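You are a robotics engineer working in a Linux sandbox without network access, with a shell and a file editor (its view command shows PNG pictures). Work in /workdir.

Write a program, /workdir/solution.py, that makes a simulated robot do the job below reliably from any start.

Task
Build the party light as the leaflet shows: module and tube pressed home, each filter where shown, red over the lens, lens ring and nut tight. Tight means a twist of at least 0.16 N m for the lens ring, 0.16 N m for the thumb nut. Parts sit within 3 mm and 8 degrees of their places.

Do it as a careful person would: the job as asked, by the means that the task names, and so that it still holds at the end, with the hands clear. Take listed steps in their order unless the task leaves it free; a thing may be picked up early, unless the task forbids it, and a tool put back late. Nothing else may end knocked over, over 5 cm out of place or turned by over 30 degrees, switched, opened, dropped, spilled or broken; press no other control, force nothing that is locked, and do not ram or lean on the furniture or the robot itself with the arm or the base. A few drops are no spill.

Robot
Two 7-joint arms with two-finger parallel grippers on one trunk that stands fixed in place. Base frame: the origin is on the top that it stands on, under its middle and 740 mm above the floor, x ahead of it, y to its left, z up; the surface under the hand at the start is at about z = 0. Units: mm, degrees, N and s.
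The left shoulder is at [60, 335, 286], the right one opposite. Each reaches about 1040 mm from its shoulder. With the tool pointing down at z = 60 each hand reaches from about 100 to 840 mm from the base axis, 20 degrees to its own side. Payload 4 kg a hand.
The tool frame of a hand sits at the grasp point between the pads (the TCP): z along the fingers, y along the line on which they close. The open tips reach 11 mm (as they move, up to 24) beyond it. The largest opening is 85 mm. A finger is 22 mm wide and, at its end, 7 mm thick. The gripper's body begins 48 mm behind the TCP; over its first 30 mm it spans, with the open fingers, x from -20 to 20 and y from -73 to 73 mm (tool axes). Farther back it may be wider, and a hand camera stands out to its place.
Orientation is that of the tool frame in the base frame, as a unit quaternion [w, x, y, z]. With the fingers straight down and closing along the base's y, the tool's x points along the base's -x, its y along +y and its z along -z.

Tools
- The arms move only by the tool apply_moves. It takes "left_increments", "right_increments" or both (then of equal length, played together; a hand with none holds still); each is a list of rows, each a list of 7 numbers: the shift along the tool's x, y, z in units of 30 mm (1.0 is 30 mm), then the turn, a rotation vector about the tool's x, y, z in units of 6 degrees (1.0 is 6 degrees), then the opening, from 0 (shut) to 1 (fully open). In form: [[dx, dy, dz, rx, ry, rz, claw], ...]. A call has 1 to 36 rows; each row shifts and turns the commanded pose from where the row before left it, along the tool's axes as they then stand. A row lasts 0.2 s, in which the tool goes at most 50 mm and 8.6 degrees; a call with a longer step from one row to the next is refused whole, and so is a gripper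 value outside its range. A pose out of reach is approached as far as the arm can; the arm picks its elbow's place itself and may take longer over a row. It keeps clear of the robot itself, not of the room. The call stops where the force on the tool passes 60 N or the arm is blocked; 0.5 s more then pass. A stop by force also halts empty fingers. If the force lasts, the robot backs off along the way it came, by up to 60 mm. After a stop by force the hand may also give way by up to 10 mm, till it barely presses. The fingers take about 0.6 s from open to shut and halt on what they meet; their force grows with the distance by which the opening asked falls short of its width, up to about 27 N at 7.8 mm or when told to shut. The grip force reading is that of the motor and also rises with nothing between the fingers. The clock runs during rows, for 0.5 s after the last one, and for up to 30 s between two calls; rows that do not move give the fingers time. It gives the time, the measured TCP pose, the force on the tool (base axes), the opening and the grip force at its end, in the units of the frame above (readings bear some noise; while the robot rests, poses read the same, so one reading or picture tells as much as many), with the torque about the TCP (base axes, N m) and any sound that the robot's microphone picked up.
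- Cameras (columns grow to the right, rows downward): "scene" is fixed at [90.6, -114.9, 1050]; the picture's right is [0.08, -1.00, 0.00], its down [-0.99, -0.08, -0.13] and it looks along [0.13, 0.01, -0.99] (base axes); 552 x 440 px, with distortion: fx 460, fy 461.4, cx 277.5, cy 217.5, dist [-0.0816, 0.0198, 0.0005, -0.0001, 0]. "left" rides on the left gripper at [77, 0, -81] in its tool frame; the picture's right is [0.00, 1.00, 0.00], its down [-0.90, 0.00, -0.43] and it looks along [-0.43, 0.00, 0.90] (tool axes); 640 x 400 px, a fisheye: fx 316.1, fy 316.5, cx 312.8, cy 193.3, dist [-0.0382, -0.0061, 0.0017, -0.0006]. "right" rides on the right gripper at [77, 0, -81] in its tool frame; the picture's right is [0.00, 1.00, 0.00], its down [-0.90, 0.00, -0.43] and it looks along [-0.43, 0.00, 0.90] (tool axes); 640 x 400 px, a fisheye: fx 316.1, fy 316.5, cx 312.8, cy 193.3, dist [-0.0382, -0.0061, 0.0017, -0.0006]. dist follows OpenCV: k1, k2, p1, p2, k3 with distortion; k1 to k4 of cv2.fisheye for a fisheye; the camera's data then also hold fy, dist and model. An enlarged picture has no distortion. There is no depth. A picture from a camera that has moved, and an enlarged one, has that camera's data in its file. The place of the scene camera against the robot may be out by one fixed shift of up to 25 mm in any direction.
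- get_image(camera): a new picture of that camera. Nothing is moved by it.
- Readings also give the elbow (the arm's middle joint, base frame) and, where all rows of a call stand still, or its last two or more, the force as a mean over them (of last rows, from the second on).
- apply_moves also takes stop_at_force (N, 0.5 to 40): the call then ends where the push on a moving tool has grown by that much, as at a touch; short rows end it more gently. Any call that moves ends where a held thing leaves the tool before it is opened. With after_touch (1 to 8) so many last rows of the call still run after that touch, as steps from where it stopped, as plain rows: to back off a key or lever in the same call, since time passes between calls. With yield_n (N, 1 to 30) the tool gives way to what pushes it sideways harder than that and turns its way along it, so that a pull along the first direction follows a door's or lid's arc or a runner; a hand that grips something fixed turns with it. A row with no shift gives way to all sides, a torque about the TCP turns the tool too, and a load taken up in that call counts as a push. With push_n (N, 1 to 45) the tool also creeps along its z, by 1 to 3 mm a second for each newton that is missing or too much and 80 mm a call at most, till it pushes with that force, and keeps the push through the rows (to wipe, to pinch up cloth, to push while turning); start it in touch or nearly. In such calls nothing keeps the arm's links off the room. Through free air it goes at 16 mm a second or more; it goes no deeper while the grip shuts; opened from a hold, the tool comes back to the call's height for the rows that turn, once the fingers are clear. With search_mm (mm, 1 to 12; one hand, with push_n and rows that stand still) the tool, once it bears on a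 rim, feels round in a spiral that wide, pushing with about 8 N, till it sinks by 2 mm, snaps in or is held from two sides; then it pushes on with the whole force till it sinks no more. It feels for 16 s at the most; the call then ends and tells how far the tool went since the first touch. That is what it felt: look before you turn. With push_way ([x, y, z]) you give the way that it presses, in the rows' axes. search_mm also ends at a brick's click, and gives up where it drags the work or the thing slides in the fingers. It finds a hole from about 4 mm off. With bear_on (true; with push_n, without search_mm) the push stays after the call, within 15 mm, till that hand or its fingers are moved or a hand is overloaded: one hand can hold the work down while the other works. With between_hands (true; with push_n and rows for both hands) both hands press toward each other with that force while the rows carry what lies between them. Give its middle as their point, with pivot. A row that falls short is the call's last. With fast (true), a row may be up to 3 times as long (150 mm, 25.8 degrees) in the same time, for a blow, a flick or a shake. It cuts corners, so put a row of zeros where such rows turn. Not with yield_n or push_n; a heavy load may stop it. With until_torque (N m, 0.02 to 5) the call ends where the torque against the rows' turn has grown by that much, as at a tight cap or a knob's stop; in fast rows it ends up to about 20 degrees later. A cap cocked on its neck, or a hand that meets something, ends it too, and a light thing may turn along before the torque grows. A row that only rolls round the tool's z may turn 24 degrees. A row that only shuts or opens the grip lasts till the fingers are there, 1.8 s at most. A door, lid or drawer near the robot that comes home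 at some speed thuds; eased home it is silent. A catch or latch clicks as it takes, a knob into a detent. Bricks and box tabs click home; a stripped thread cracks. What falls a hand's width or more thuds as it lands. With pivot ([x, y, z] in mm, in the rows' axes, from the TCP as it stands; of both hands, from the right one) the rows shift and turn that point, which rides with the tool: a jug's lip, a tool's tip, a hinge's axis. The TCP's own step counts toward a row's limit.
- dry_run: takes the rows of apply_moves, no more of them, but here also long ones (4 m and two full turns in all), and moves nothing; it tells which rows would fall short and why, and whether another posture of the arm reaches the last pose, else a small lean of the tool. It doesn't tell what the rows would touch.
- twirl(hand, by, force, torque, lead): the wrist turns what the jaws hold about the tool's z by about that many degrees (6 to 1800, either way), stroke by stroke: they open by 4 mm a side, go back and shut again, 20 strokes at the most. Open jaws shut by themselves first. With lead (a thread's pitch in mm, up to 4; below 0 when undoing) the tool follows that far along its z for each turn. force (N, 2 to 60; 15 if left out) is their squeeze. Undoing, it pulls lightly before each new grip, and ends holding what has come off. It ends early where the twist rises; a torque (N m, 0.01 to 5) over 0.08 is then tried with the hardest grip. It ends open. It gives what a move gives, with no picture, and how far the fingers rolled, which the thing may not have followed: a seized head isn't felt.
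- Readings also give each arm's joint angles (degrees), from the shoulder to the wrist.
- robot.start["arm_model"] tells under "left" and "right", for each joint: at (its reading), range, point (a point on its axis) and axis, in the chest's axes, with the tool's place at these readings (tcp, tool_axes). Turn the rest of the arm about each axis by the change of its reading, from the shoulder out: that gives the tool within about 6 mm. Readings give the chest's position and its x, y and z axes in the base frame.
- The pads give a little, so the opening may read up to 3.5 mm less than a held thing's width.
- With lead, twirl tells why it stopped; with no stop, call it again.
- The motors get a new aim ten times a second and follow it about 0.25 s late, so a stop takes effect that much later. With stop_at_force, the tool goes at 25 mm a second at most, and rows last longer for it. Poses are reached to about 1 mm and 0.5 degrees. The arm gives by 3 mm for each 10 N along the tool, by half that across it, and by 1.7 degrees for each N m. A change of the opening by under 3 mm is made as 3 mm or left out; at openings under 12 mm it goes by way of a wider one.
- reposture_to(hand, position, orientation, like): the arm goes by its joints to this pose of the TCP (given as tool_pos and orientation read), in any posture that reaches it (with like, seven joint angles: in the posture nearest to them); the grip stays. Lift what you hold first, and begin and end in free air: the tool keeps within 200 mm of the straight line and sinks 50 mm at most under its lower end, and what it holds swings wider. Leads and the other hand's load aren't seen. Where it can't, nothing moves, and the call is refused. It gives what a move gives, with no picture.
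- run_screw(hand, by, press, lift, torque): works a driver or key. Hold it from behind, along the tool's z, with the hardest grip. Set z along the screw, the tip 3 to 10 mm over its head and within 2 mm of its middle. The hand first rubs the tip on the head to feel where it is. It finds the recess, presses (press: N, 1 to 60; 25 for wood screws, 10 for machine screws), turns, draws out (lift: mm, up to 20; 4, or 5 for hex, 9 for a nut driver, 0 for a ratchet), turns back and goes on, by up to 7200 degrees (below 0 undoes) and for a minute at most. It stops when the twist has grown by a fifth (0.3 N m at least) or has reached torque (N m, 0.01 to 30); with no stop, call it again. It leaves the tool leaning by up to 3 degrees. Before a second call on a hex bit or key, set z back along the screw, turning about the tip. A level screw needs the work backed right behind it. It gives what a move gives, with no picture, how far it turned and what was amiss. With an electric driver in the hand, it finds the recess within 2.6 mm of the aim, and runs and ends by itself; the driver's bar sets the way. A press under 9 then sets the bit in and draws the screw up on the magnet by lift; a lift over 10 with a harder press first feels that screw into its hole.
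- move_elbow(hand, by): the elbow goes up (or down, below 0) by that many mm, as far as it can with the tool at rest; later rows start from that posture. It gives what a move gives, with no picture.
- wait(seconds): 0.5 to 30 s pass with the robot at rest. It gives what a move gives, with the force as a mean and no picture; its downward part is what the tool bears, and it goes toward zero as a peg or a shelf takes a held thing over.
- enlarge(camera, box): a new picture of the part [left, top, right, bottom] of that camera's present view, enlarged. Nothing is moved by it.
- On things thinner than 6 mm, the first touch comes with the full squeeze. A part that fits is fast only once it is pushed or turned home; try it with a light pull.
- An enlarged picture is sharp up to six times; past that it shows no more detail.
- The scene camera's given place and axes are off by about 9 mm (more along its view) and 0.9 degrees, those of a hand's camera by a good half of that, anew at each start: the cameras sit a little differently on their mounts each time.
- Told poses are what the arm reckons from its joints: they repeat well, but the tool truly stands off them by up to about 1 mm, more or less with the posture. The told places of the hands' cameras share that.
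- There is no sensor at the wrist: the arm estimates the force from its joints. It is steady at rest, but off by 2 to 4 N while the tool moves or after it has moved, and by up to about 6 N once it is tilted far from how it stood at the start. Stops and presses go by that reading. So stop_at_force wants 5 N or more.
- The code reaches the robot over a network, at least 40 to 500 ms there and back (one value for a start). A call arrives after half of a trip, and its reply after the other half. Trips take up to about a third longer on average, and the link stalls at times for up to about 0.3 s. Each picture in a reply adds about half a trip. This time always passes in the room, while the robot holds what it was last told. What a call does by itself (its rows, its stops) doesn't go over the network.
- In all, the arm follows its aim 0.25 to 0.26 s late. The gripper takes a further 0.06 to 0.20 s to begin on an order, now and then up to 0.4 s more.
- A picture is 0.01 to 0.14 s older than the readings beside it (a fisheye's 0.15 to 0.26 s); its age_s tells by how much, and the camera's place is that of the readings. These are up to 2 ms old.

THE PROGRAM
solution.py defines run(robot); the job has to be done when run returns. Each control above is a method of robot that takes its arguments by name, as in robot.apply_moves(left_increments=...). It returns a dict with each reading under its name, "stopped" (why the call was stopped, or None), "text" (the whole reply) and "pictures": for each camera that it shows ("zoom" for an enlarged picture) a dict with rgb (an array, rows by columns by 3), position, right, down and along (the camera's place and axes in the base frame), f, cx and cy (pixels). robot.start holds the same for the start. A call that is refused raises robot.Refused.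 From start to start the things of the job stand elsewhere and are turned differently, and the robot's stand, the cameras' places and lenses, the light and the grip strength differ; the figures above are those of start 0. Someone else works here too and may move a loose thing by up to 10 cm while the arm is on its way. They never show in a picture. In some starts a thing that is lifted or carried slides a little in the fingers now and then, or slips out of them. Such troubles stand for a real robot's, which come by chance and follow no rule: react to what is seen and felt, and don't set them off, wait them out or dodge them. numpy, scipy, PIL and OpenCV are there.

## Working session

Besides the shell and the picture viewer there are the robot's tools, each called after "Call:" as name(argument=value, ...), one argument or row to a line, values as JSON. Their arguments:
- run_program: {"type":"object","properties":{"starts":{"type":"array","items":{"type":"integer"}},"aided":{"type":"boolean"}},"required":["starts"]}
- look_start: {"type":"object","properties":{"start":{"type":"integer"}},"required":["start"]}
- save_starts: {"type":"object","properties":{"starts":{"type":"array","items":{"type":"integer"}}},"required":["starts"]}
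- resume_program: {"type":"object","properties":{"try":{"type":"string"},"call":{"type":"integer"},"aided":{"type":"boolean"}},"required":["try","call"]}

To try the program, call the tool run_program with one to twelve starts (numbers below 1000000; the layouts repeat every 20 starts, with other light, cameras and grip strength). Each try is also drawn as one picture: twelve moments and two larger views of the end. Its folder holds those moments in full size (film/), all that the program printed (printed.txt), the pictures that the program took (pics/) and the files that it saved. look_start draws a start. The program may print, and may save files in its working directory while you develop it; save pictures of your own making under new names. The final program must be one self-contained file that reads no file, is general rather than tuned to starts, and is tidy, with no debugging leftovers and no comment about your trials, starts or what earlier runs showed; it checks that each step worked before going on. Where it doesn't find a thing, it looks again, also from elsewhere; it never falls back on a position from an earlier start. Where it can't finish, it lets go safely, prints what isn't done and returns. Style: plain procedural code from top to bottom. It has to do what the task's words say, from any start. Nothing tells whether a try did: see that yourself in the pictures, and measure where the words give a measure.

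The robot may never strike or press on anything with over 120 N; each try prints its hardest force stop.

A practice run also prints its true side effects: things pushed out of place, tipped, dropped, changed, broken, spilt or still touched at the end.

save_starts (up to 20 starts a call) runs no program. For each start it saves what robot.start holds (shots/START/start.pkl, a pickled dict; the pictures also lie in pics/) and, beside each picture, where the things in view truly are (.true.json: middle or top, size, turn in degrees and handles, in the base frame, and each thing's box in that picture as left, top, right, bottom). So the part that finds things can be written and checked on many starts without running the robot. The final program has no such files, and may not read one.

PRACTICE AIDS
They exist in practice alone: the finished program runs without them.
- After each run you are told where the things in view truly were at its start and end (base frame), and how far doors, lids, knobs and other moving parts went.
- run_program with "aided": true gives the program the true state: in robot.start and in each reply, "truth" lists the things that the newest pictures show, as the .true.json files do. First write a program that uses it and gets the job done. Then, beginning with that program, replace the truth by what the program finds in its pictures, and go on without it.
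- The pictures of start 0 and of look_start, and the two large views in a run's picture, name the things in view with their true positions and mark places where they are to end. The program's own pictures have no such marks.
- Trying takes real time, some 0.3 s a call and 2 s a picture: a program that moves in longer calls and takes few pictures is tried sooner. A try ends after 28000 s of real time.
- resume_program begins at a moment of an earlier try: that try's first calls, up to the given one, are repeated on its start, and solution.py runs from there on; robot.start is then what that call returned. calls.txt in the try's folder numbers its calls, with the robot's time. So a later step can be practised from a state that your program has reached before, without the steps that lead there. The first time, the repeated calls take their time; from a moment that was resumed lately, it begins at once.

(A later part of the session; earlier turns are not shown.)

View /workdir/pics/m0.png

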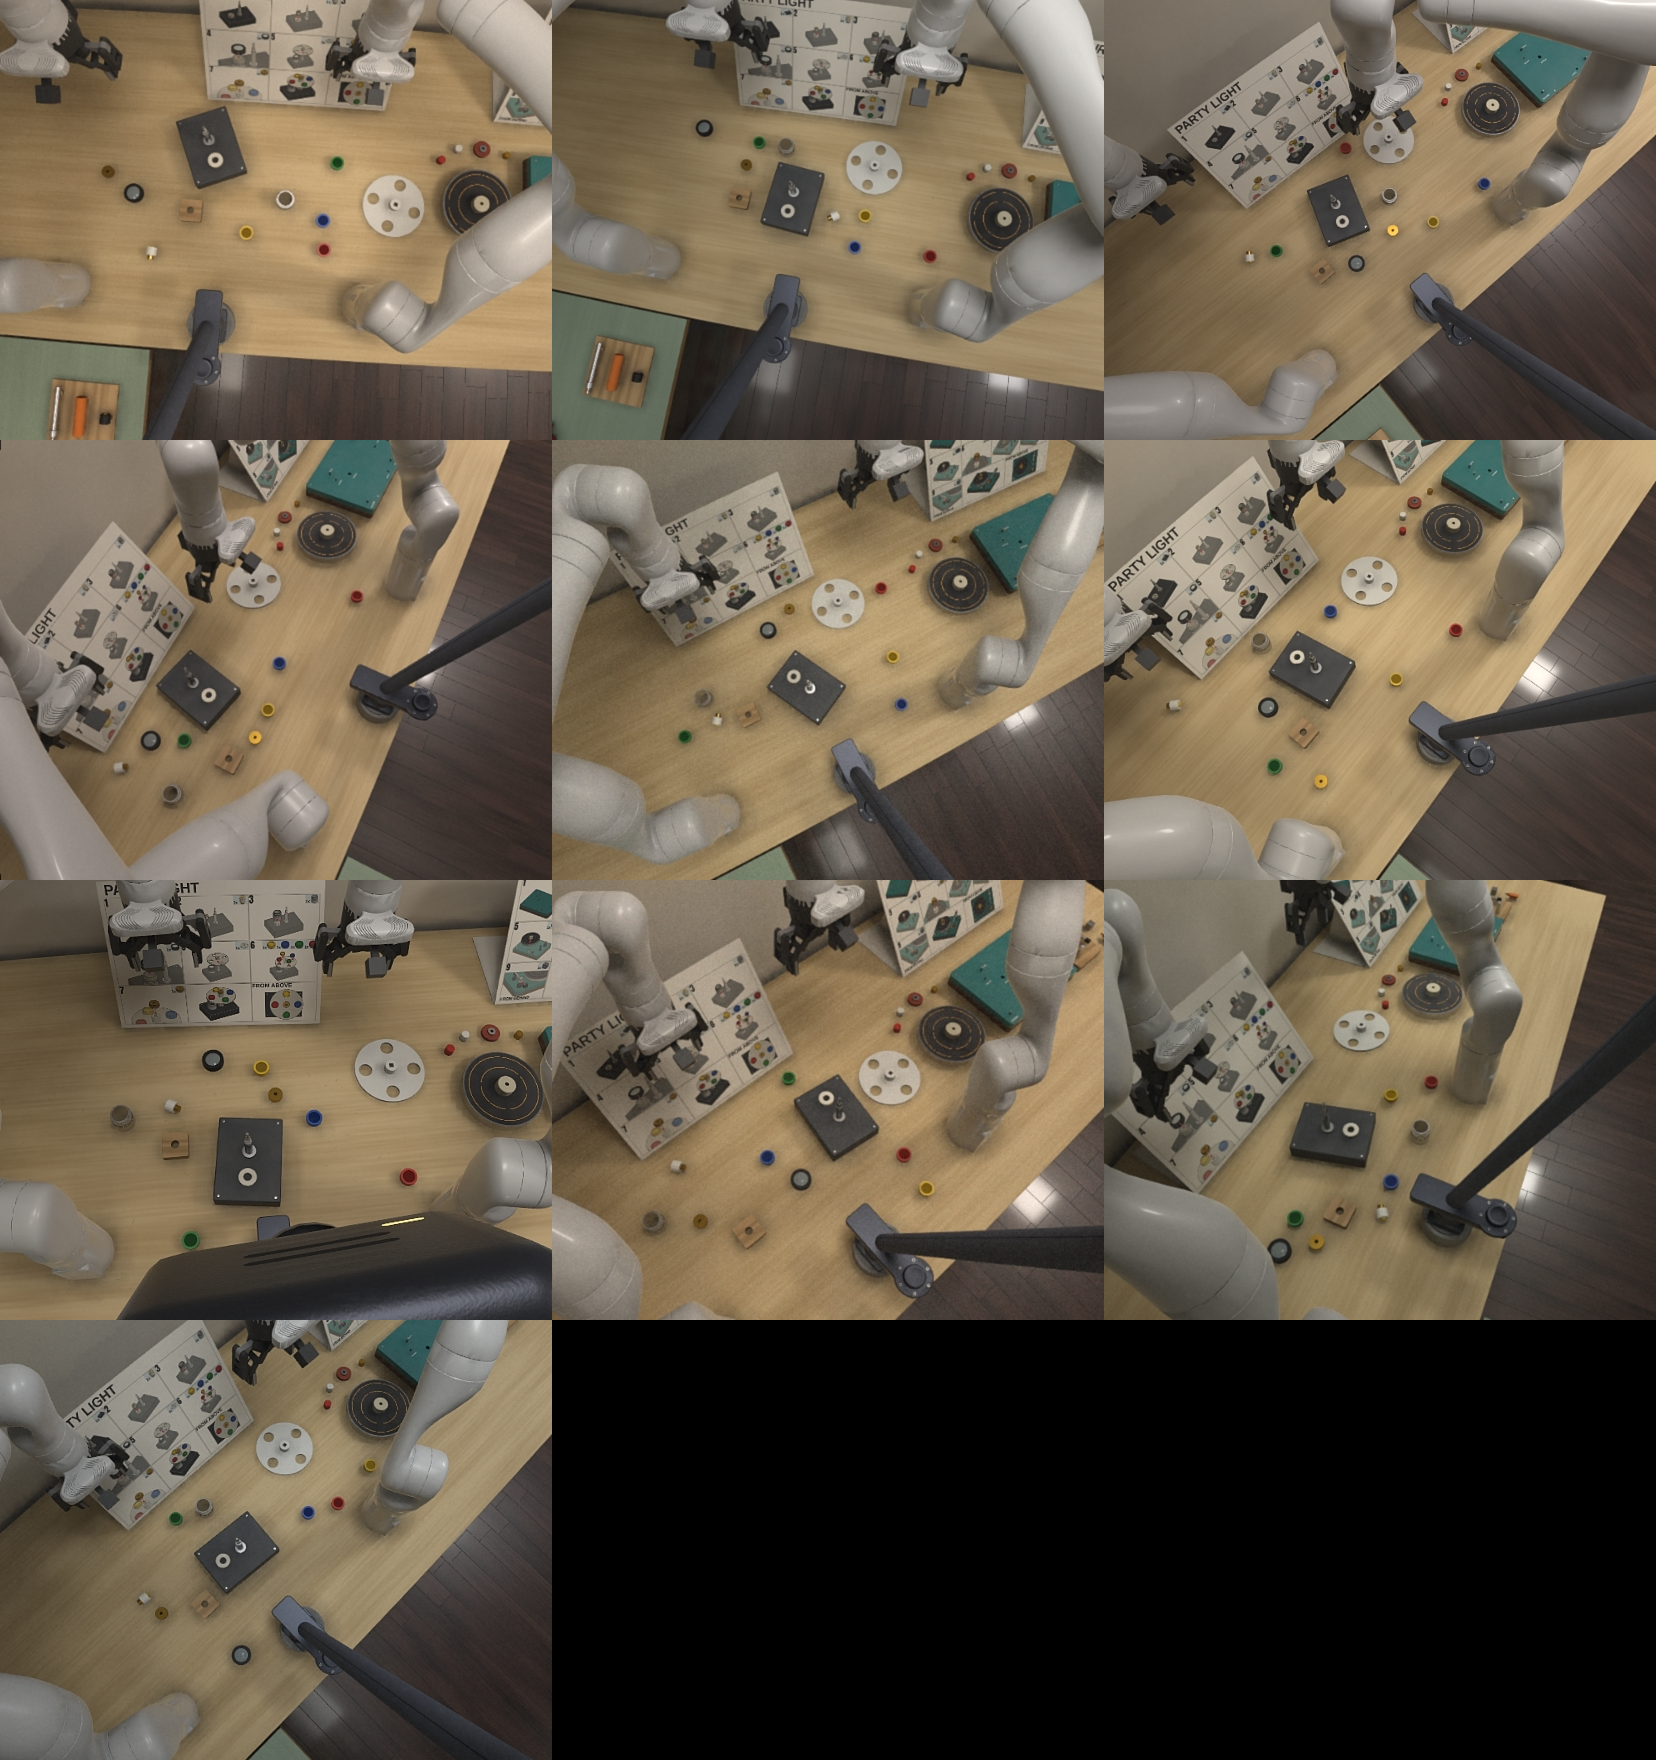

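View /workdir/pics/m1.png

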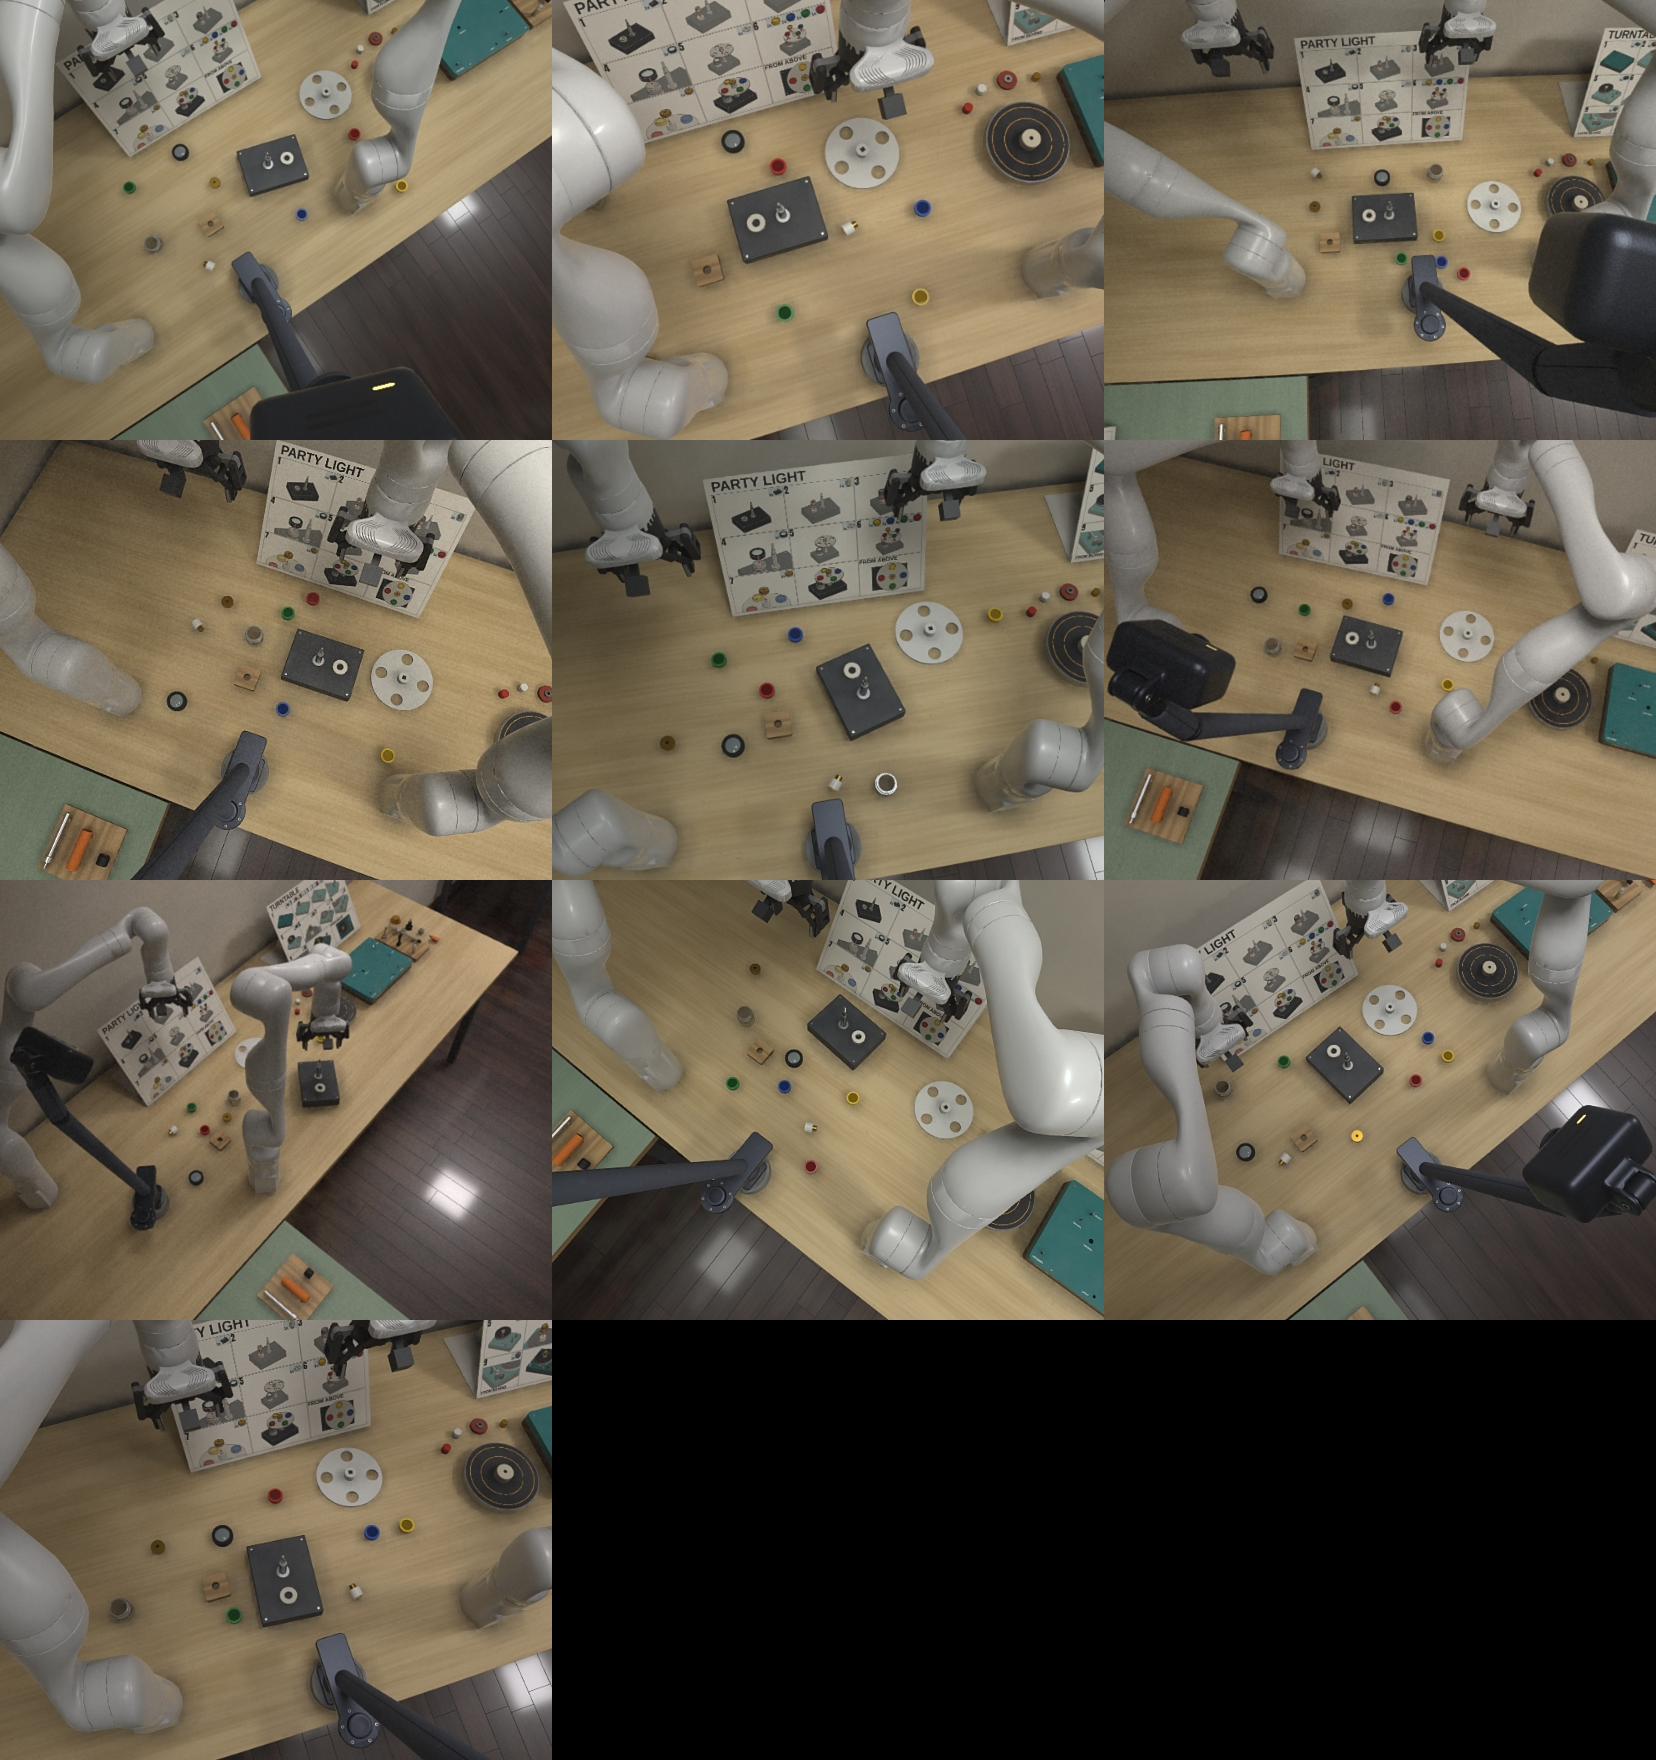

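```bash
cd /workdir; cat > solution.py <<'EOF'
import numpy as np, json
def run(robot):
    print([m for m in dir(robot) if not m.startswith('_')])
    T={t['name']:t for t in robot.start['truth']}
    print(robot.start['truth'])
    for box in ([150,25,270,120],[260,25,380,120],[150,90,270,180],[260,90,380,180],[190,95,290,170]):
        r=robot.enlarge(camera='scene',box=box)
        print(r['text'],{a:(b if a!='rgb' else b.shape) for a,b in r['pictures']['zoom'].items()})
EOF
```

```text
(no output)
```

Call:
run_program(
  starts=[14],
  aided=true,
)

```text
start 14: the program ran to its end; ended at 2 s after 5 calls; force stops 0; side effects: none; picture: runs/002_start14/film.png
truly, at the start (base frame, mm): party light housing middle [283.0, -100.0, 66.0], turned -164.0 degrees; filter wheel middle [395.0, -270.0, 12.0], turned -90.0 degrees; red filter middle [318.0, 84.0, 9.0], turned 101.0 degrees; green filter middle [399.0, 174.0, 9.0], turned -164.0 degrees; blue filter middle [430.0, 11.0, 9.0], turned 22.0 degrees; yellow filter middle [409.0, -417.0, 9.0], turned 10.0 degrees; led module middle [115.0, -25.0, 12.0], turned -128.0 degrees; lens tube middle [95.0, -115.0, 21.0], turned 62.0 degrees; lens ring middle [217.0, 162.0, 8.0], turned 79.0 degrees; thumb nut middle [241.0, 289.0, 8.0], turned 44.0 degrees; leaflet middle [592.0, -73.0, 133.0], turned -90.0 degrees; lamp holder block middle [245.0, 70.0, 8.0], turned -90.0 degrees; pitch knob middle [405.0, -500.0, 9.0], turned -90.0 degrees; volume knob middle [435.0, -540.0, 9.0], turned -90.0 degrees
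truly, at the end (base frame, mm): party light housing middle [283.0, -100.0, 66.0], turned -164.0 degrees; filter wheel middle [395.0, -270.0, 12.0], turned -90.0 degrees; red filter middle [318.0, 84.0, 9.0], turned 101.0 degrees; green filter middle [399.0, 174.0, 9.0], turned -164.0 degrees; blue filter middle [430.0, 11.0, 9.0], turned 22.0 degrees; yellow filter middle [409.0, -417.0, 9.0], turned 10.0 degrees; led module middle [115.0, -25.0, 12.0], turned -128.0 degrees; lens tube middle [95.0, -115.0, 21.0], turned 62.0 degrees; lens ring middle [217.0, 162.0, 8.0], turned 79.0 degrees; thumb nut middle [241.0, 289.0, 8.0], turned 44.0 degrees; leaflet middle [592.0, -73.0, 133.0], turned -90.0 degrees; lamp holder block middle [245.0, 70.0, 8.0], turned -90.0 degrees; pitch knob middle [405.0, -500.0, 9.0], turned -90.0 degrees; volume knob middle [435.0, -540.0, 9.0], turned -90.0 degrees
': -128.0, 'tilt': 90, 'foot_top_z': [-5.0, 28.0]}, {'name': 'lens tube', 'centre': [95.0, -115.0, 21.0], 'size': [40.0, 40.0, 42.0], 'yaw': 62.0, 'tilt': 0, 'foot_top_z': [0.0, 42.0]}, {'name': 'lens ring', 'centre': [217.0, 162.0, 8.0], 'size': [44.0, 44.0, 16.0], 'yaw': 79.0, 'tilt': 0, 'foot_top_z': [0.0, 16.0]}, {'name': 'thumb nut', 'centre': [241.0, 289.0, 8.0], 'size': [28.0, 28.0, 16.0], 'yaw': 44.0, 'tilt': 0, 'foot_top_z': [0.0, 16.0]}, {'name': 'leaflet', 'centre': [592.0, -73.0, 133.0], 'size': [420.0, 193.0, 265.0], 'yaw': -90.0, 'tilt': 0, 'foot_top_z': [0.0, 265.0]}, {'name': 'lamp holder block', 'centre': [245.0, 70.0, 8.0], 'size': [50.0, 50.0, 16.0], 'yaw': -90.0, 'tilt': 0, 'foot_top_z': [0.0, 16.0]}, {'name': 'pitch knob', 'centre': [405.0, -500.0, 9.0], 'size': [19.0, 19.0, 18.0], 'yaw': -90.0, 'tilt': 0, 'foot_top_z': [0.0, 18.0]}, {'name': 'volume knob',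 'centre': [435.0, -540.0, 9.0], 'size': [19.0, 19.0, 18.0], 'yaw': -90.0, 'tilt': 0, 'foot_top_z': [0.0, 18.0]}]
4.53 times; it has an f, cx and cy of its own {'position': array([ -40.5,    8.9, 1051.5]), 'right': array([-0.148, -0.989,  0.   ]), 'down': array([-0.9187,  0.1374, -0.3702]), 'along': array([ 0.3662, -0.0548, -0.9289]), 'f': 2453.8, 'cx': 586.0, 'cy': 883.1, 'age_s': 0.131, 'rgb': (443, 552, 3)}
4.54 times; it has an f, cx and cy of its own {'position': array([ -40.5,    8.9, 1051.5]), 'right': array([-0.148, -0.989,  0.   ]), 'down': array([-0.9187,  0.1374, -0.3702]), 'along': array([ 0.3662, -0.0548, -0.9289]), 'f': 2460.6, 'cx': 80.0, 'cy': 884.4, 'age_s': 0.121, 'rgb': (443, 552, 3)}
4.56 times; it has an f, cx and cy of its own {'position': array([ -40.5,    8.9, 1051.5]), 'right': array([-0.148, -0.989,  0.   ]), 'down': array([-0.9187,  0.1374, -0.3702]), 'along': array([ 0.3662, -0.0548, -0.9289]), 'f': 2469.1, 'cx': 586.2, 'cy': 598.7, 'age_s': 0.11, 'rgb': (443, 552, 3)}
4.57 times; it has an f, cx and cy of its own {'position': array([ -40.5,    8.9, 1051.5]), 'right': array([-0.148, -0.989,  0.   ]), 'down': array([-0.9187,  0.1374, -0.3702]), 'along': array([ 0.3662, -0.0548, -0.9289]), 'f': 2475.9, 'cx': 80.1, 'cy': 599.3, 'age_s': 0.13, 'rgb': (443, 552, 3)}
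5.49 times; it has an f, cx and cy of its own {'position': array([ -40.5,    8.9, 1051.5]), 'right': array([-0.148, -0.989,  0.   ]), 'down': array([-0.9187,  0.1374, -0.3702]), 'along': array([ 0.3662, -0.0548, -0.9289]), 'f': 2973.9, 'cx': 483.1, 'cy': 688.7, 'age_s': 0.106, 'rgb': (443, 552, 3)}
```

```bash
cd /workdir; ls -R runs/002*; head -c 600 runs/002*/printed.txt; cat runs/002*/calls.txt; python3 -c "
import cv2,numpy as np,glob
f=sorted(glob.glob('runs/002*/pics/*zoom*.png'))
ims=[cv2.imread(x) for x in f]
ims+=[ims[0]*0]
cv2.imwrite('pics/a.png',np.vstack([np.hstack([ims[0],ims[1],ims[4]]),np.hstack([ims[2],ims[3],ims[5]])]))"
```

```text
runs/002_start14:
calls.txt
film
film.png
pics
printed.txt
solution.py

runs/002_start14/film:
00_0s.png
01_0s.png
02_0s.png
03_0s.png
04_0s.png
05_0s.png
06_2s.png
07_2s.png
08_2s.png
09_2s.png
10_2s.png
11_2s.png

runs/002_start14/pics:
000_left.json
000_left.png
000_right.json
000_right.png
000_scene.json
000_scene.png
001_zoom.json
001_zoom.png
002_zoom.json
002_zoom.png
003_zoom.json
003_zoom.png
004_zoom.json
004_zoom.png
005_zoom.json
005_zoom.png
['Refused', 'start']
[{'name': 'party light housing', 'centre': [283.0, -100.0, 66.0], 'size': [160.0, 120.0, 132.0], 'yaw': -164.0, 'tilt': 0, 'foot_top_z': [0.0, 132.0]}, {'name': 'filter wheel', 'centre': [395.0, -270.0, 12.0], 'size': [144.0, 144.0, 24.0], 'yaw': -90.0, 'tilt': 0, 'foot_top_z': [0.0, 24.0], 'handles': [[395.0, -270.0, 16.0]]}, {'name': 'red filter', 'centre': [318.0, 84.0, 9.0], 'size': [32.0, 32.0, 17.0], 'yaw': 101.0, 'tilt': 0, 'foot_top_z': [0.0, 17.0]}, {'name': 'green filter', 'centre': [399.0, 174.0, 9.0], 'size': [32.0, 32.0, 17.0], 'yaw': -164.0, 'tilt': 0, 'foot_1 0.2 s enlarge
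2 0.6 s enlarge
3 1.0 s enlarge
4 1.4 s enlarge
5 1.8 s enlarge
```

View /workdir/pics/a.png

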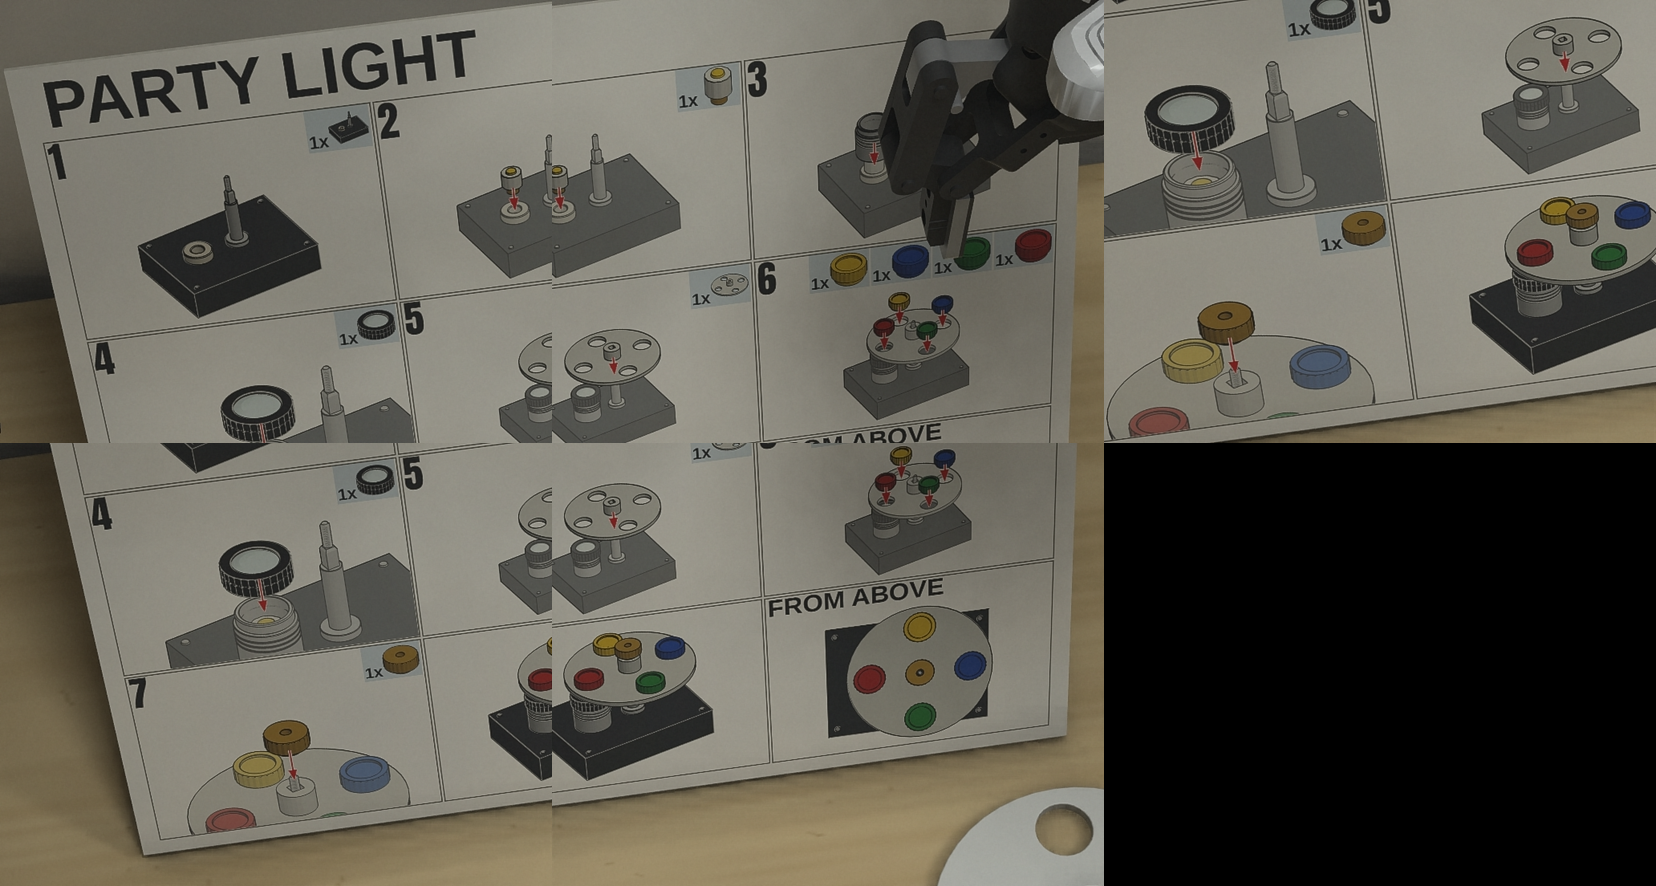

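View /workdir/runs/002_start14/film.png

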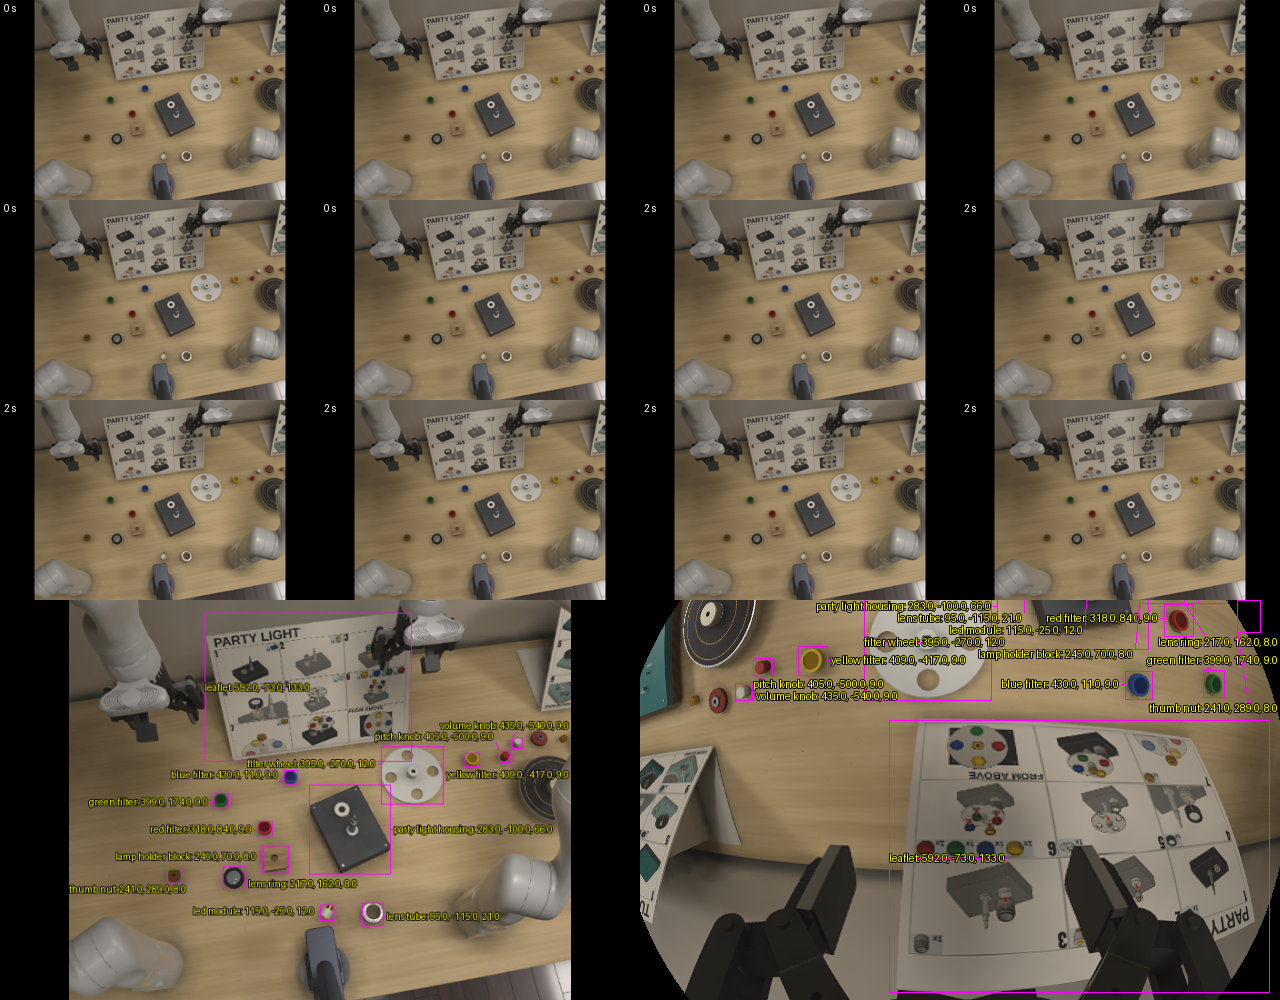

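```bash
mkdir -p /workdir/dev; cd /workdir; cat > dev/lib0.py <<'EOF'
import numpy as np, json, time, pickle, cv2
from scipy.spatial.transform import Rotation as Rot
np.set_printoptions(precision=2,suppress=True,linewidth=200)
class G: pass
g=G()
def note(r):
    for k,v in r.items():
        if k not in('pictures',): g.s[k]=v
    return r
def init(robot):
    g.r=robot; g.s={}; note(robot.start); g.cmd={}; g.claw={}
    for h in('left','right'):
        g.cmd[h]=pose(h); g.claw[h]=min(1,max(0,g.s[h+'_width']/85))
def pose(h):
    q=g.s[h+'_orientation']
    return np.array(g.s[h+'_tool_pos'],float),Rot.from_quat([q[1],q[2],q[3],q[0]]).as_matrix()
def down(yaw,pitch=0):
    # yaw: heading of the tool's x (camera side); pitch: turn about tool y
    c,s=np.cos(np.radians(yaw)),np.sin(np.radians(yaw))
    return np.array([[c,s,0],[s,-c,0],[0,0,-1.]])@Rot.from_euler('y',pitch,degrees=True).as_matrix()
def rows_to(p0,R0,p,R,claw,step=40,turn=8):
    rv=Rot.from_matrix(R0.T@R).as_rotvec()
    n=max(1,int(np.ceil(max(np.linalg.norm(p-p0)/step,np.degrees(np.linalg.norm(rv))/turn))))
    out=[]
    for i in range(n):
        Ri=R0@Rot.from_rotvec(rv*i/n).as_matrix()
        out.append([*(Ri.T@(p-p0)/n/30),*(np.degrees(rv)/n/6),claw])
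    return [[float(x) for x in r] for r in out]
def move(h,p,R=None,claw=None,step=40,turn=8,still=0,verbose=True,**kw):
    p0,R0=pose(h); p=np.array(p,float)
    if R is None:R=R0
    if claw is not None:g.claw[h]=claw
    rows=rows_to(p0,R0,p,R,g.claw[h],step,turn)+[[0]*6+[g.claw[h]]]*still
    for i in range(0,len(rows),36):
        t=time.time()
        r=note(g.r.apply_moves(**{h+'_increments':rows[i:i+36]},**kw))
        if r['stopped']:break
    p1,R1=pose(h)
    if verbose:print('move',h,p,'err',p1-p,np.degrees(Rot.from_matrix(R.T@R1).as_rotvec()),'F',r[h+'_wrist_force'],'M',r[h+'_moment'],'w',r[h+'_width'],r[h+'_gripper_force'],'stop',r['stopped'],list(r['pictures']),'t',r['time'],round(time.time()-t,1))
    return r
def truth(name=None):
    T={t['name']:t for t in g.s['truth']}
    return T if name is None else T[name]
def project(c,P):
    d=np.atleast_2d(P)-c['position']
    x,y,z=d@c['right'],d@c['down'],d@c['along']
    k=c.get('dist')
    if c.get('model')=='fisheye':
        r=np.hypot(x,y)+1e-9;th=np.arctan2(r,z)
        s=th*(1+k[0]*th**2+k[1]*th**4+k[2]*th**6+k[3]*th**8)/r
        u,v=x*s,y*s
    else:
        u,v=x/z,y/z
        if k is not None:
            r2=u*u+v*v;s=1+k[0]*r2+k[1]*r2**2+k[4]*r2**3
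            u,v=u*s+2*k[2]*u*v+k[3]*(r2+2*u*u),v*s+k[2]*(r2+2*v*v)+2*k[3]*u*v
    return np.c_[c['f']*u+c['cx'],c.get('fy',c['f'])*v+c['cy']]
def handcam(h):
    p,R=pose(h); c=dict(g.r.start['pictures'][h])
    c['position']=p+R@[77,0,-81];c['right']=R[:,1];c['down']=R@[-.9025,0,-.4307];c['along']=R@[-.4307,0,.9025]
    return c
def zoom(h,P,rad,name=None):
    c=handcam(h) if h!='scene' else g.r.start['pictures']['scene']
    u,v=project(c,P)[0]; w=c['f']*rad/np.linalg.norm(P-c['position'])
    H,W=c['rgb'].shape[:2]
    box=[max(0,u-w*W/H),max(0,v-w),min(W,u+w*W/H),min(H,v+w)]
    r=note(g.r.enlarge(camera=h,box=[int(round(b)) for b in box]))
    z=r['pictures']['zoom']
    if name:
        cv2.imwrite(name+'.png',z['rgb'][...,::-1]); pickle.dump(dict(z,pose=pose(h) if h!='scene' else None,truth=g.s.get('truth')),open(name+'.pkl','wb'))
    return z
def snap(h,name=None):
    z=note(g.r.get_image(camera=h))['pictures'][h]
    if name:
        cv2.imwrite(name+'.png',z['rgb'][...,::-1]); pickle.dump(dict(z,pose=pose(h) if h!='scene' else None,truth=g.s.get('truth')),open(name+'.pkl','wb'))
    return z
def view(h,P,yaw,pitch=0,dist=170):
    R=down(yaw,pitch)
    p=np.array(P,float)-R@[-.4307,0,.9025]*dist-R@[77,0,-81]
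    return move(h,p,R)
EOF
cat > dev/mont.py <<'EOF'
import sys,cv2,numpy as np,os
out,cols=sys.argv[1],int(sys.argv[2]); sc=float(os.environ.get('S',1))
ims=[]
for f in sys.argv[3:]:
    im=cv2.imread(f)
    if sc!=1: im=cv2.resize(im,None,fx=sc,fy=sc,interpolation=cv2.INTER_AREA if sc<1 else cv2.INTER_CUBIC)
    cv2.putText(im,os.path.basename(f)[:-4] if not os.environ.get('L') else f[5:-4],(4,14),0,0.45,(255,0,255),1); ims.append(im)
H=max(i.shape[0] for i in ims);W=max(i.shape[1] for i in ims)
rows=(len(ims)+cols-1)//cols
M=np.zeros((rows*H,cols*W,3),np.uint8)
for k,i in enumerate(ims): M[k//cols*H:k//cols*H+i.shape[0],k%cols*W:k%cols*W+i.shape[1]]=i
cv2.imwrite(out,M)
EOF
cat > dev/e1.py <<'EOF'
def run(robot):
    init(robot)
    T=truth()
    h='left'
    r=move(h,[350,200,250],down(180))
    print(r['text']); print(r.keys())
    for n,short,rad in (('led module','mod',22),('lens ring','ring',28),('thumb nut','nut',22),('lamp holder block','block',36),('lens tube','tube',34),('green filter','green',22)):
        P=np.array(T[n]['centre'])
        p,R=pose(h); move(h,[p[0],p[1],200],down(180))
        move(h,[P[0],P[1],200],down(180))
        view(h,P,180,20,200); zoom(h,P,rad,short+'_a')
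        view(h,P,180,-35,200); zoom(h,P,rad,short+'_b')
    snap(h,'full')
EOF
cat dev/lib0.py dev/e1.py > solution.py
```

```text
(no output)
```

Call:
run_program(
  starts=[7],
  aided=true,
)

```text
start 7: the program ran to its end; ended at 45 s after 38 calls; force stops 0; side effects: none; picture: runs/003_start7/film.png
truly, at the start (base frame, mm): party light housing middle [268.0, -124.0, 66.0], turned 173.0 degrees; filter wheel middle [269.0, -292.0, 12.0], turned -174.0 degrees; red filter middle [109.0, -179.0, 9.0], turned 155.0 degrees; green filter middle [417.0, -108.0, 9.0], turned 158.0 degrees; blue filter middle [294.0, 47.0, 9.0], turned -80.0 degrees; yellow filter middle [25.0, -161.0, 9.0], turned 132.0 degrees; led module middle [401.0, 203.0, 12.0], turned -60.0 degrees; lens tube middle [330.0, 306.0, 21.0], turned -112.0 degrees; lens ring middle [211.0, 22.0, 8.0], turned -95.0 degrees; thumb nut middle [275.0, 234.0, 8.0], turned -126.0 degrees; leaflet middle [565.0, 48.0, 133.0], turned -90.0 degrees; lamp holder block middle [195.0, 170.0, 8.0], turned -90.0 degrees; pitch knob middle [355.0, -400.0, 9.0], turned -90.0 degrees; volume knob middle [385.0, -440.0, 9.0], turned -90.0 degrees
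truly, at the end (base frame, mm): party light housing middle [268.0, -124.0, 66.0], turned 173.0 degrees; filter wheel middle [269.0, -292.0, 12.0], turned -174.0 degrees; red filter middle [109.0, -179.0, 9.0], turned 155.0 degrees; green filter middle [417.0, -108.0, 9.0], turned 158.0 degrees; blue filter middle [294.0, 47.0, 9.0], turned -80.0 degrees; yellow filter middle [25.0, -161.0, 9.0], turned 132.0 degrees; led module middle [401.0, 203.0, 12.0], turned -60.0 degrees; lens tube middle [330.0, 306.0, 21.0], turned -112.0 degrees; lens ring middle [211.0, 22.0, 8.0], turned -95.0 degrees; thumb nut middle [275.0, 234.0, 8.0], turned -126.0 degrees; leaflet middle [565.0, 48.0, 133.0], turned -90.0 degrees; pitch knob middle [355.0, -400.0, 9.0], turned -90.0 degrees; lamp holder block middle [195.0, 170.0, 8.0], turned -90.0 degrees; volume knob middle [385.0, -440.0, 9.0], turned -90.0 degrees
1.34] [-0.22  3.9   0.07] F [0.4, 0.1, 0.2] M [-0.12, 0.27, 0.0] w 85.1 0.1 stop None [] t 16.8 1.2
move left [152.3  22.1 200. ] err [0.1 0.1 0.4] [ 0.23 -0.34 -0.  ] F [-1.6, 0.6, 0.7] M [-0.21, -0.06, 0.11] w 85.1 0.1 stop None [] t 19.0 0.9
move left [275. 234. 200.] err [0.1 0.5 0. ] [ 0.11  0.34 -0.  ] F [0.2, 0.7, -0.1] M [-0.2, 0.1, 0.01] w 85.1 0.0 stop None [] t 21.4 1.0
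move left [300.44 234.   104.63] err [-0.04 -0.3  -0.53] [-0.04  0.04  0.23] F [-0.9, -0.3, 0.2] M [-0.03, 0.05, 0.09] w 85.1 0.0 stop None [] t 22.7 0.6
move left [210.44 234.    84.26] err [52.06 -0.   11.94] [-0.22 31.22  0.07] F [-0.4, 2.1, 0.5] M [-0.36, 0.03, -0.02] w 85.1 0.1 stop None [] t 25.2 1.0
move left [262.5 234.  200. ] err [-0.2  0.3 -0.1] [-0.11 -0.11 -0.  ] F [0.8, 0.8, 1.2] M [-0.28, 0.35, 0.0] w 85.1 0.1 stop None [] t 26.9 0.6
move left [195. 170. 200.] err [-0.4 -0.4  0.1] [-0.23 -0.11 -0.  ] F [0.7, 2.0, 0.8] M [-0.42, 0.22, 0.01] w 85.1 0.0 stop None [] t 28.1 0.5
move left [220.44 170.   104.63] err [ 0.46 -0.2  -0.13] [ 0.25  0.39 -0.07] F [-0.2, 0.5, 2.0] M [-0.15, 0.05, 0.09] w 85.1 0.1 stop None [] t 29.6 0.9
move left [130.44 170.    84.26] err [56.86 -0.5  12.84] [ 0.29 34.66  0.15] F [0.5, 0.2, 1.5] M [-0.14, 0.13, -0.06] w 85.1 0.1 stop None [] t 31.2 0.7
move left [187.3 169.5 200. ] err [ 1.5 -0.3 -0.5] [ 0.    0.   -0.11] F [-0.9, 0.8, -0.6] M [-0.14, 0.03, 0.12] w 85.1 0.1 stop None [] t 33.0 0.7
move left [330. 306. 200.] err [-0.4  1.4  0. ] [ 0.11  0.23 -0.23] F [-0.6, 0.3, -1.6] M [-0.19, 0.07, 0.02] w 85.1 0.1 stop None [] t 34.8 0.7
move left [355.44 306.   117.63] err [-0.24 -1.   -0.63] [-0.15  0.28  0.21] F [-0.2, -0.1, 0.1] M [-0.12, 0.18, 0.04] w 85.1 0.1 stop None [] t 36.1 0.8
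move left [265.44 306.    97.26] err [42.76 -0.9  10.44] [-0.22 26.05  0.07] F [0.2, 1.0, 1.2] M [-0.2, 0.27, 0.07] w 85.1 0.1 stop None [] t 37.9 0.8
move left [308.2 305.1 200. ] err [ 0.8  0.6 -0.9] [-0.   -0.46 -0.  ] F [0.8, 0.1, 0.3] M [-0.06, 0.21, -0.01] w 85.1 0.0 stop None [] t 39.5 0.6
move left [ 417. -108.  200.] err [-7.  23.1  0.6] [ 0.23  0.23 -0.11] F [-1.2, 0.5, 1.1] M [-0.14, -0.07, 0.06] w 85.1 0.0 stop None [] t 42.5 1.3
move left [ 442.44 -108.    105.63] err [-32.44  23.6   95.37] [  0.36 -19.89  -0.05] F [-1.1, 0.3, 1.0] M [-0.1, -0.12, 0.03] w 85.1 0.0 stop None [] t 43.3 0.6
move left [ 352.44 -108.     85.26] err [ 57.56  23.6  115.74] [ 0.3  35.11 -0.22] F [-1.1, 0.3, 1.1] M [-0.1, -0.13, 0.02] w 85.1 0.1 stop None [] t 44.4 0.4
```

```bash
cd /workdir; head -c 3500 runs/003*/printed.txt; ls runs/003*; python3 dev/mont.py pics/a.png 3 runs/003*/{mod,ring,nut,block,tube}_a.png runs/003*/{mod,ring,nut,tube}_b.png
```

```text
move left [350. 200. 250.] err [-0.6  0.3 -0.7] [-0.   -0.11 -0.  ] F [-0.8, 1.1, 1.4] M [-0.26, 0.06, 0.02] w 85.1 0.1 stop None [] t 1.4 0.6
time: 1.4
left_tool_pos: [349.4, 200.3, 249.3]
left_orientation: [0.001, 0.0, 1.0, 0.0]
left_wrist_force: [-0.8, 1.1, 1.4]
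left_moment: [-0.26, 0.06, 0.02]
left_width: 85.1
left_gripper_force: 0.1
left_joint angles: [-5.8, 7.1, -32.8, 111.6, 4.3, 62.3, 151.2]
left_elbow: [106.9, 341.0, 704.1]
right_tool_pos: [415.6, -196.1, 350.1]
right_orientation: [0.001, 0.0, 1.0, 0.0]
right_wrist_force: [0.0, 0.0, 0.1]
right_moment: [-0.01, 0.0, -0.02]
right_width: 85.1
right_gripper_force: 0.0
right_joint angles: [-25.5, 18.4, -62.9, 86.9, 16.5, 84.6, 142.3]
right_elbow: [170.9, -392.9, 686.9]
left joints allow a turn about the tool's z of: [100.0, -330.0]
chest position: [-0.0, 0.2, 285.8]
chest axes: [[1.0, 0.0, 0.0], [0.0, 1.0, 0.0], [0.0, 0.0, 1.0]]
dict_keys(['stopped', 'text', 'time', 'left_tool_pos', 'left_orientation', 'left_wrist_force', 'left_moment', 'left_width', 'left_gripper_force', 'left_joint angles', 'left_elbow', 'right_tool_pos', 'right_orientation', 'right_wrist_force', 'right_moment', 'right_width', 'right_gripper_force', 'right_joint angles', 'right_elbow', "left joints allow a turn about the tool's z of", 'chest position', 'chest axes', 'truth', 'pictures'])
move left [349.4 200.3 200. ] err [ 0.3 -1.1  1. ] [-0.11  0.11  0.11] F [0.3, -0.3, 0.6] M [0.04, 0.22, 0.02] w 85.1 0.0 stop None [] t 2.4 0.4
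move left [401. 203. 200.] err [ 0.5  0.8 -0.3] [0.   0.11 0.11] F [-0.3, 1.5, -0.1] M [-0.26, 0.12, -0.11] w 85.1 0.1 stop None [] t 3.6 0.5
move left [426.44 203.   108.63] err [-0.44  0.2  -0.23] [ 0.17 -0.08 -0.32] F [-0.5, 1.0, 1.0] M [-0.19, 0.09, 0.05] w 85.1 0.0 stop None [] t 5.0 0.6
move left [336.44 203.    88.26] err [23.66 -0.7   6.14] [ 0.11 13.91 -0.03] F [-0.1, -0.5, 1.5] M [-0.09, 0.26, -0.02] w 85.1 0.0 stop None [] t 8.0 1.3
move left [360.1 202.3 200. ] err [ 0.5 -0.7 -0.4] [-0.11 -0.34 -0.  ] F [1.2, 1.9, -1.0] M [-0.34, 0.33, -0.12] w 85.1 0.2 stop None [] t 10.9 1.1
move left [211.  22. 200.] err [0.1 0.3 1.1] [ 0.    0.11 -0.23] F [1.2, 1.7, 0.2] M [-0.37, 0.38, -0.02] w 85.1 0.0 stop None [] t 12.9 1.2
move left [236.44  22.   104.63] err [ 0.16  0.   -0.03] [0.19 0.51 0.27] F [-1.7, 1.1, -0.5] M [-0.18, -0.11, 0.05] w 85.1 0.1 stop None [] t 14.2 0.6
move left [146.44  22.    84.26] err [5.86 0.1  1.34] [-0.22  3.9   0.07] F [0.4, 0.1, 0.2] M [-0.12, 0.27, 0.0] w 85.1 0.1 stop None [] t 16.8 1.2
move left [152.3  22.1 200. ] err [0.1 0.1 0.4] [ 0.23 -0.34 -0.  ] F [-1.6, 0.6, 0.7] M [-0.21, -0.06, 0.11] w 85.1 0.1 stop None [] t 19.0 0.9
move left [275. 234. 200.] err [0.1 0.5 0. ] [ 0.11  0.34 -0.  ] F [0.2, 0.7, -0.1] M [-0.2, 0.1, 0.01] w 85.1 0.0 stop None [] t 21.4 1.0
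move left [300.44 234.   104.63] err [-0.04 -0.3  -0.53] [-0.04  0.04  0.23] F [-0.9, -0.3, 0.2] M [-0.03, 0.05, 0.09] w 85.1 0.0 stop None [] t 22.7 0.6
move left [210.44 234.    84.26] err [52.06 -0.   11.94] [-0.22 31.22  0.07] F [-0.4, 2.1, 0.5] M [-0.36, 0.03, -0.02] w 85.1 0.1 stop None [] t 25.2 1.0
move left [262.5 234.  200. ] err [-0.2  0.3 -0.1] [-0.11 -0.11 -0.  ] F [0.8, 0.8, 1.2] M [-0.28, 0.35, 0.0] w 85.1 0.1 stop None [] t 26.9 0.6
move left [195. 170. 200.] err [-0.4 -0.4  0.1] [-0.23 -0.11 -0.  ] F [0.7, 2.0, 0.8] M [-0.42, 0.22, 0.01] w 85.1 0.0 stop None [] t 28.1 0.5
move left [220.44 170.   104.63] err [ 0.46 -0.2  -0.13] [ 0.25  0.39 -0.07] F [-0.2, 0.5, 2.0] M [-0.15, 0block_a.pkl
block_a.png
block_b.pkl
block_b.png
calls.txt
film
film.png
full.pkl
full.png
green_a.pkl
green_a.png
green_b.pkl
green_b.png
mod_a.pkl
mod_a.png
mod_b.pkl
mod_b.png
nut_a.pkl
nut_a.png
nut_b.pkl
nut_b.png
pics
printed.txt
ring_a.pkl
ring_a.png
ring_b.pkl
ring_b.png
solution.py
tube_a.pkl
tube_a.png
tube_b.pkl
tube_b.png
```

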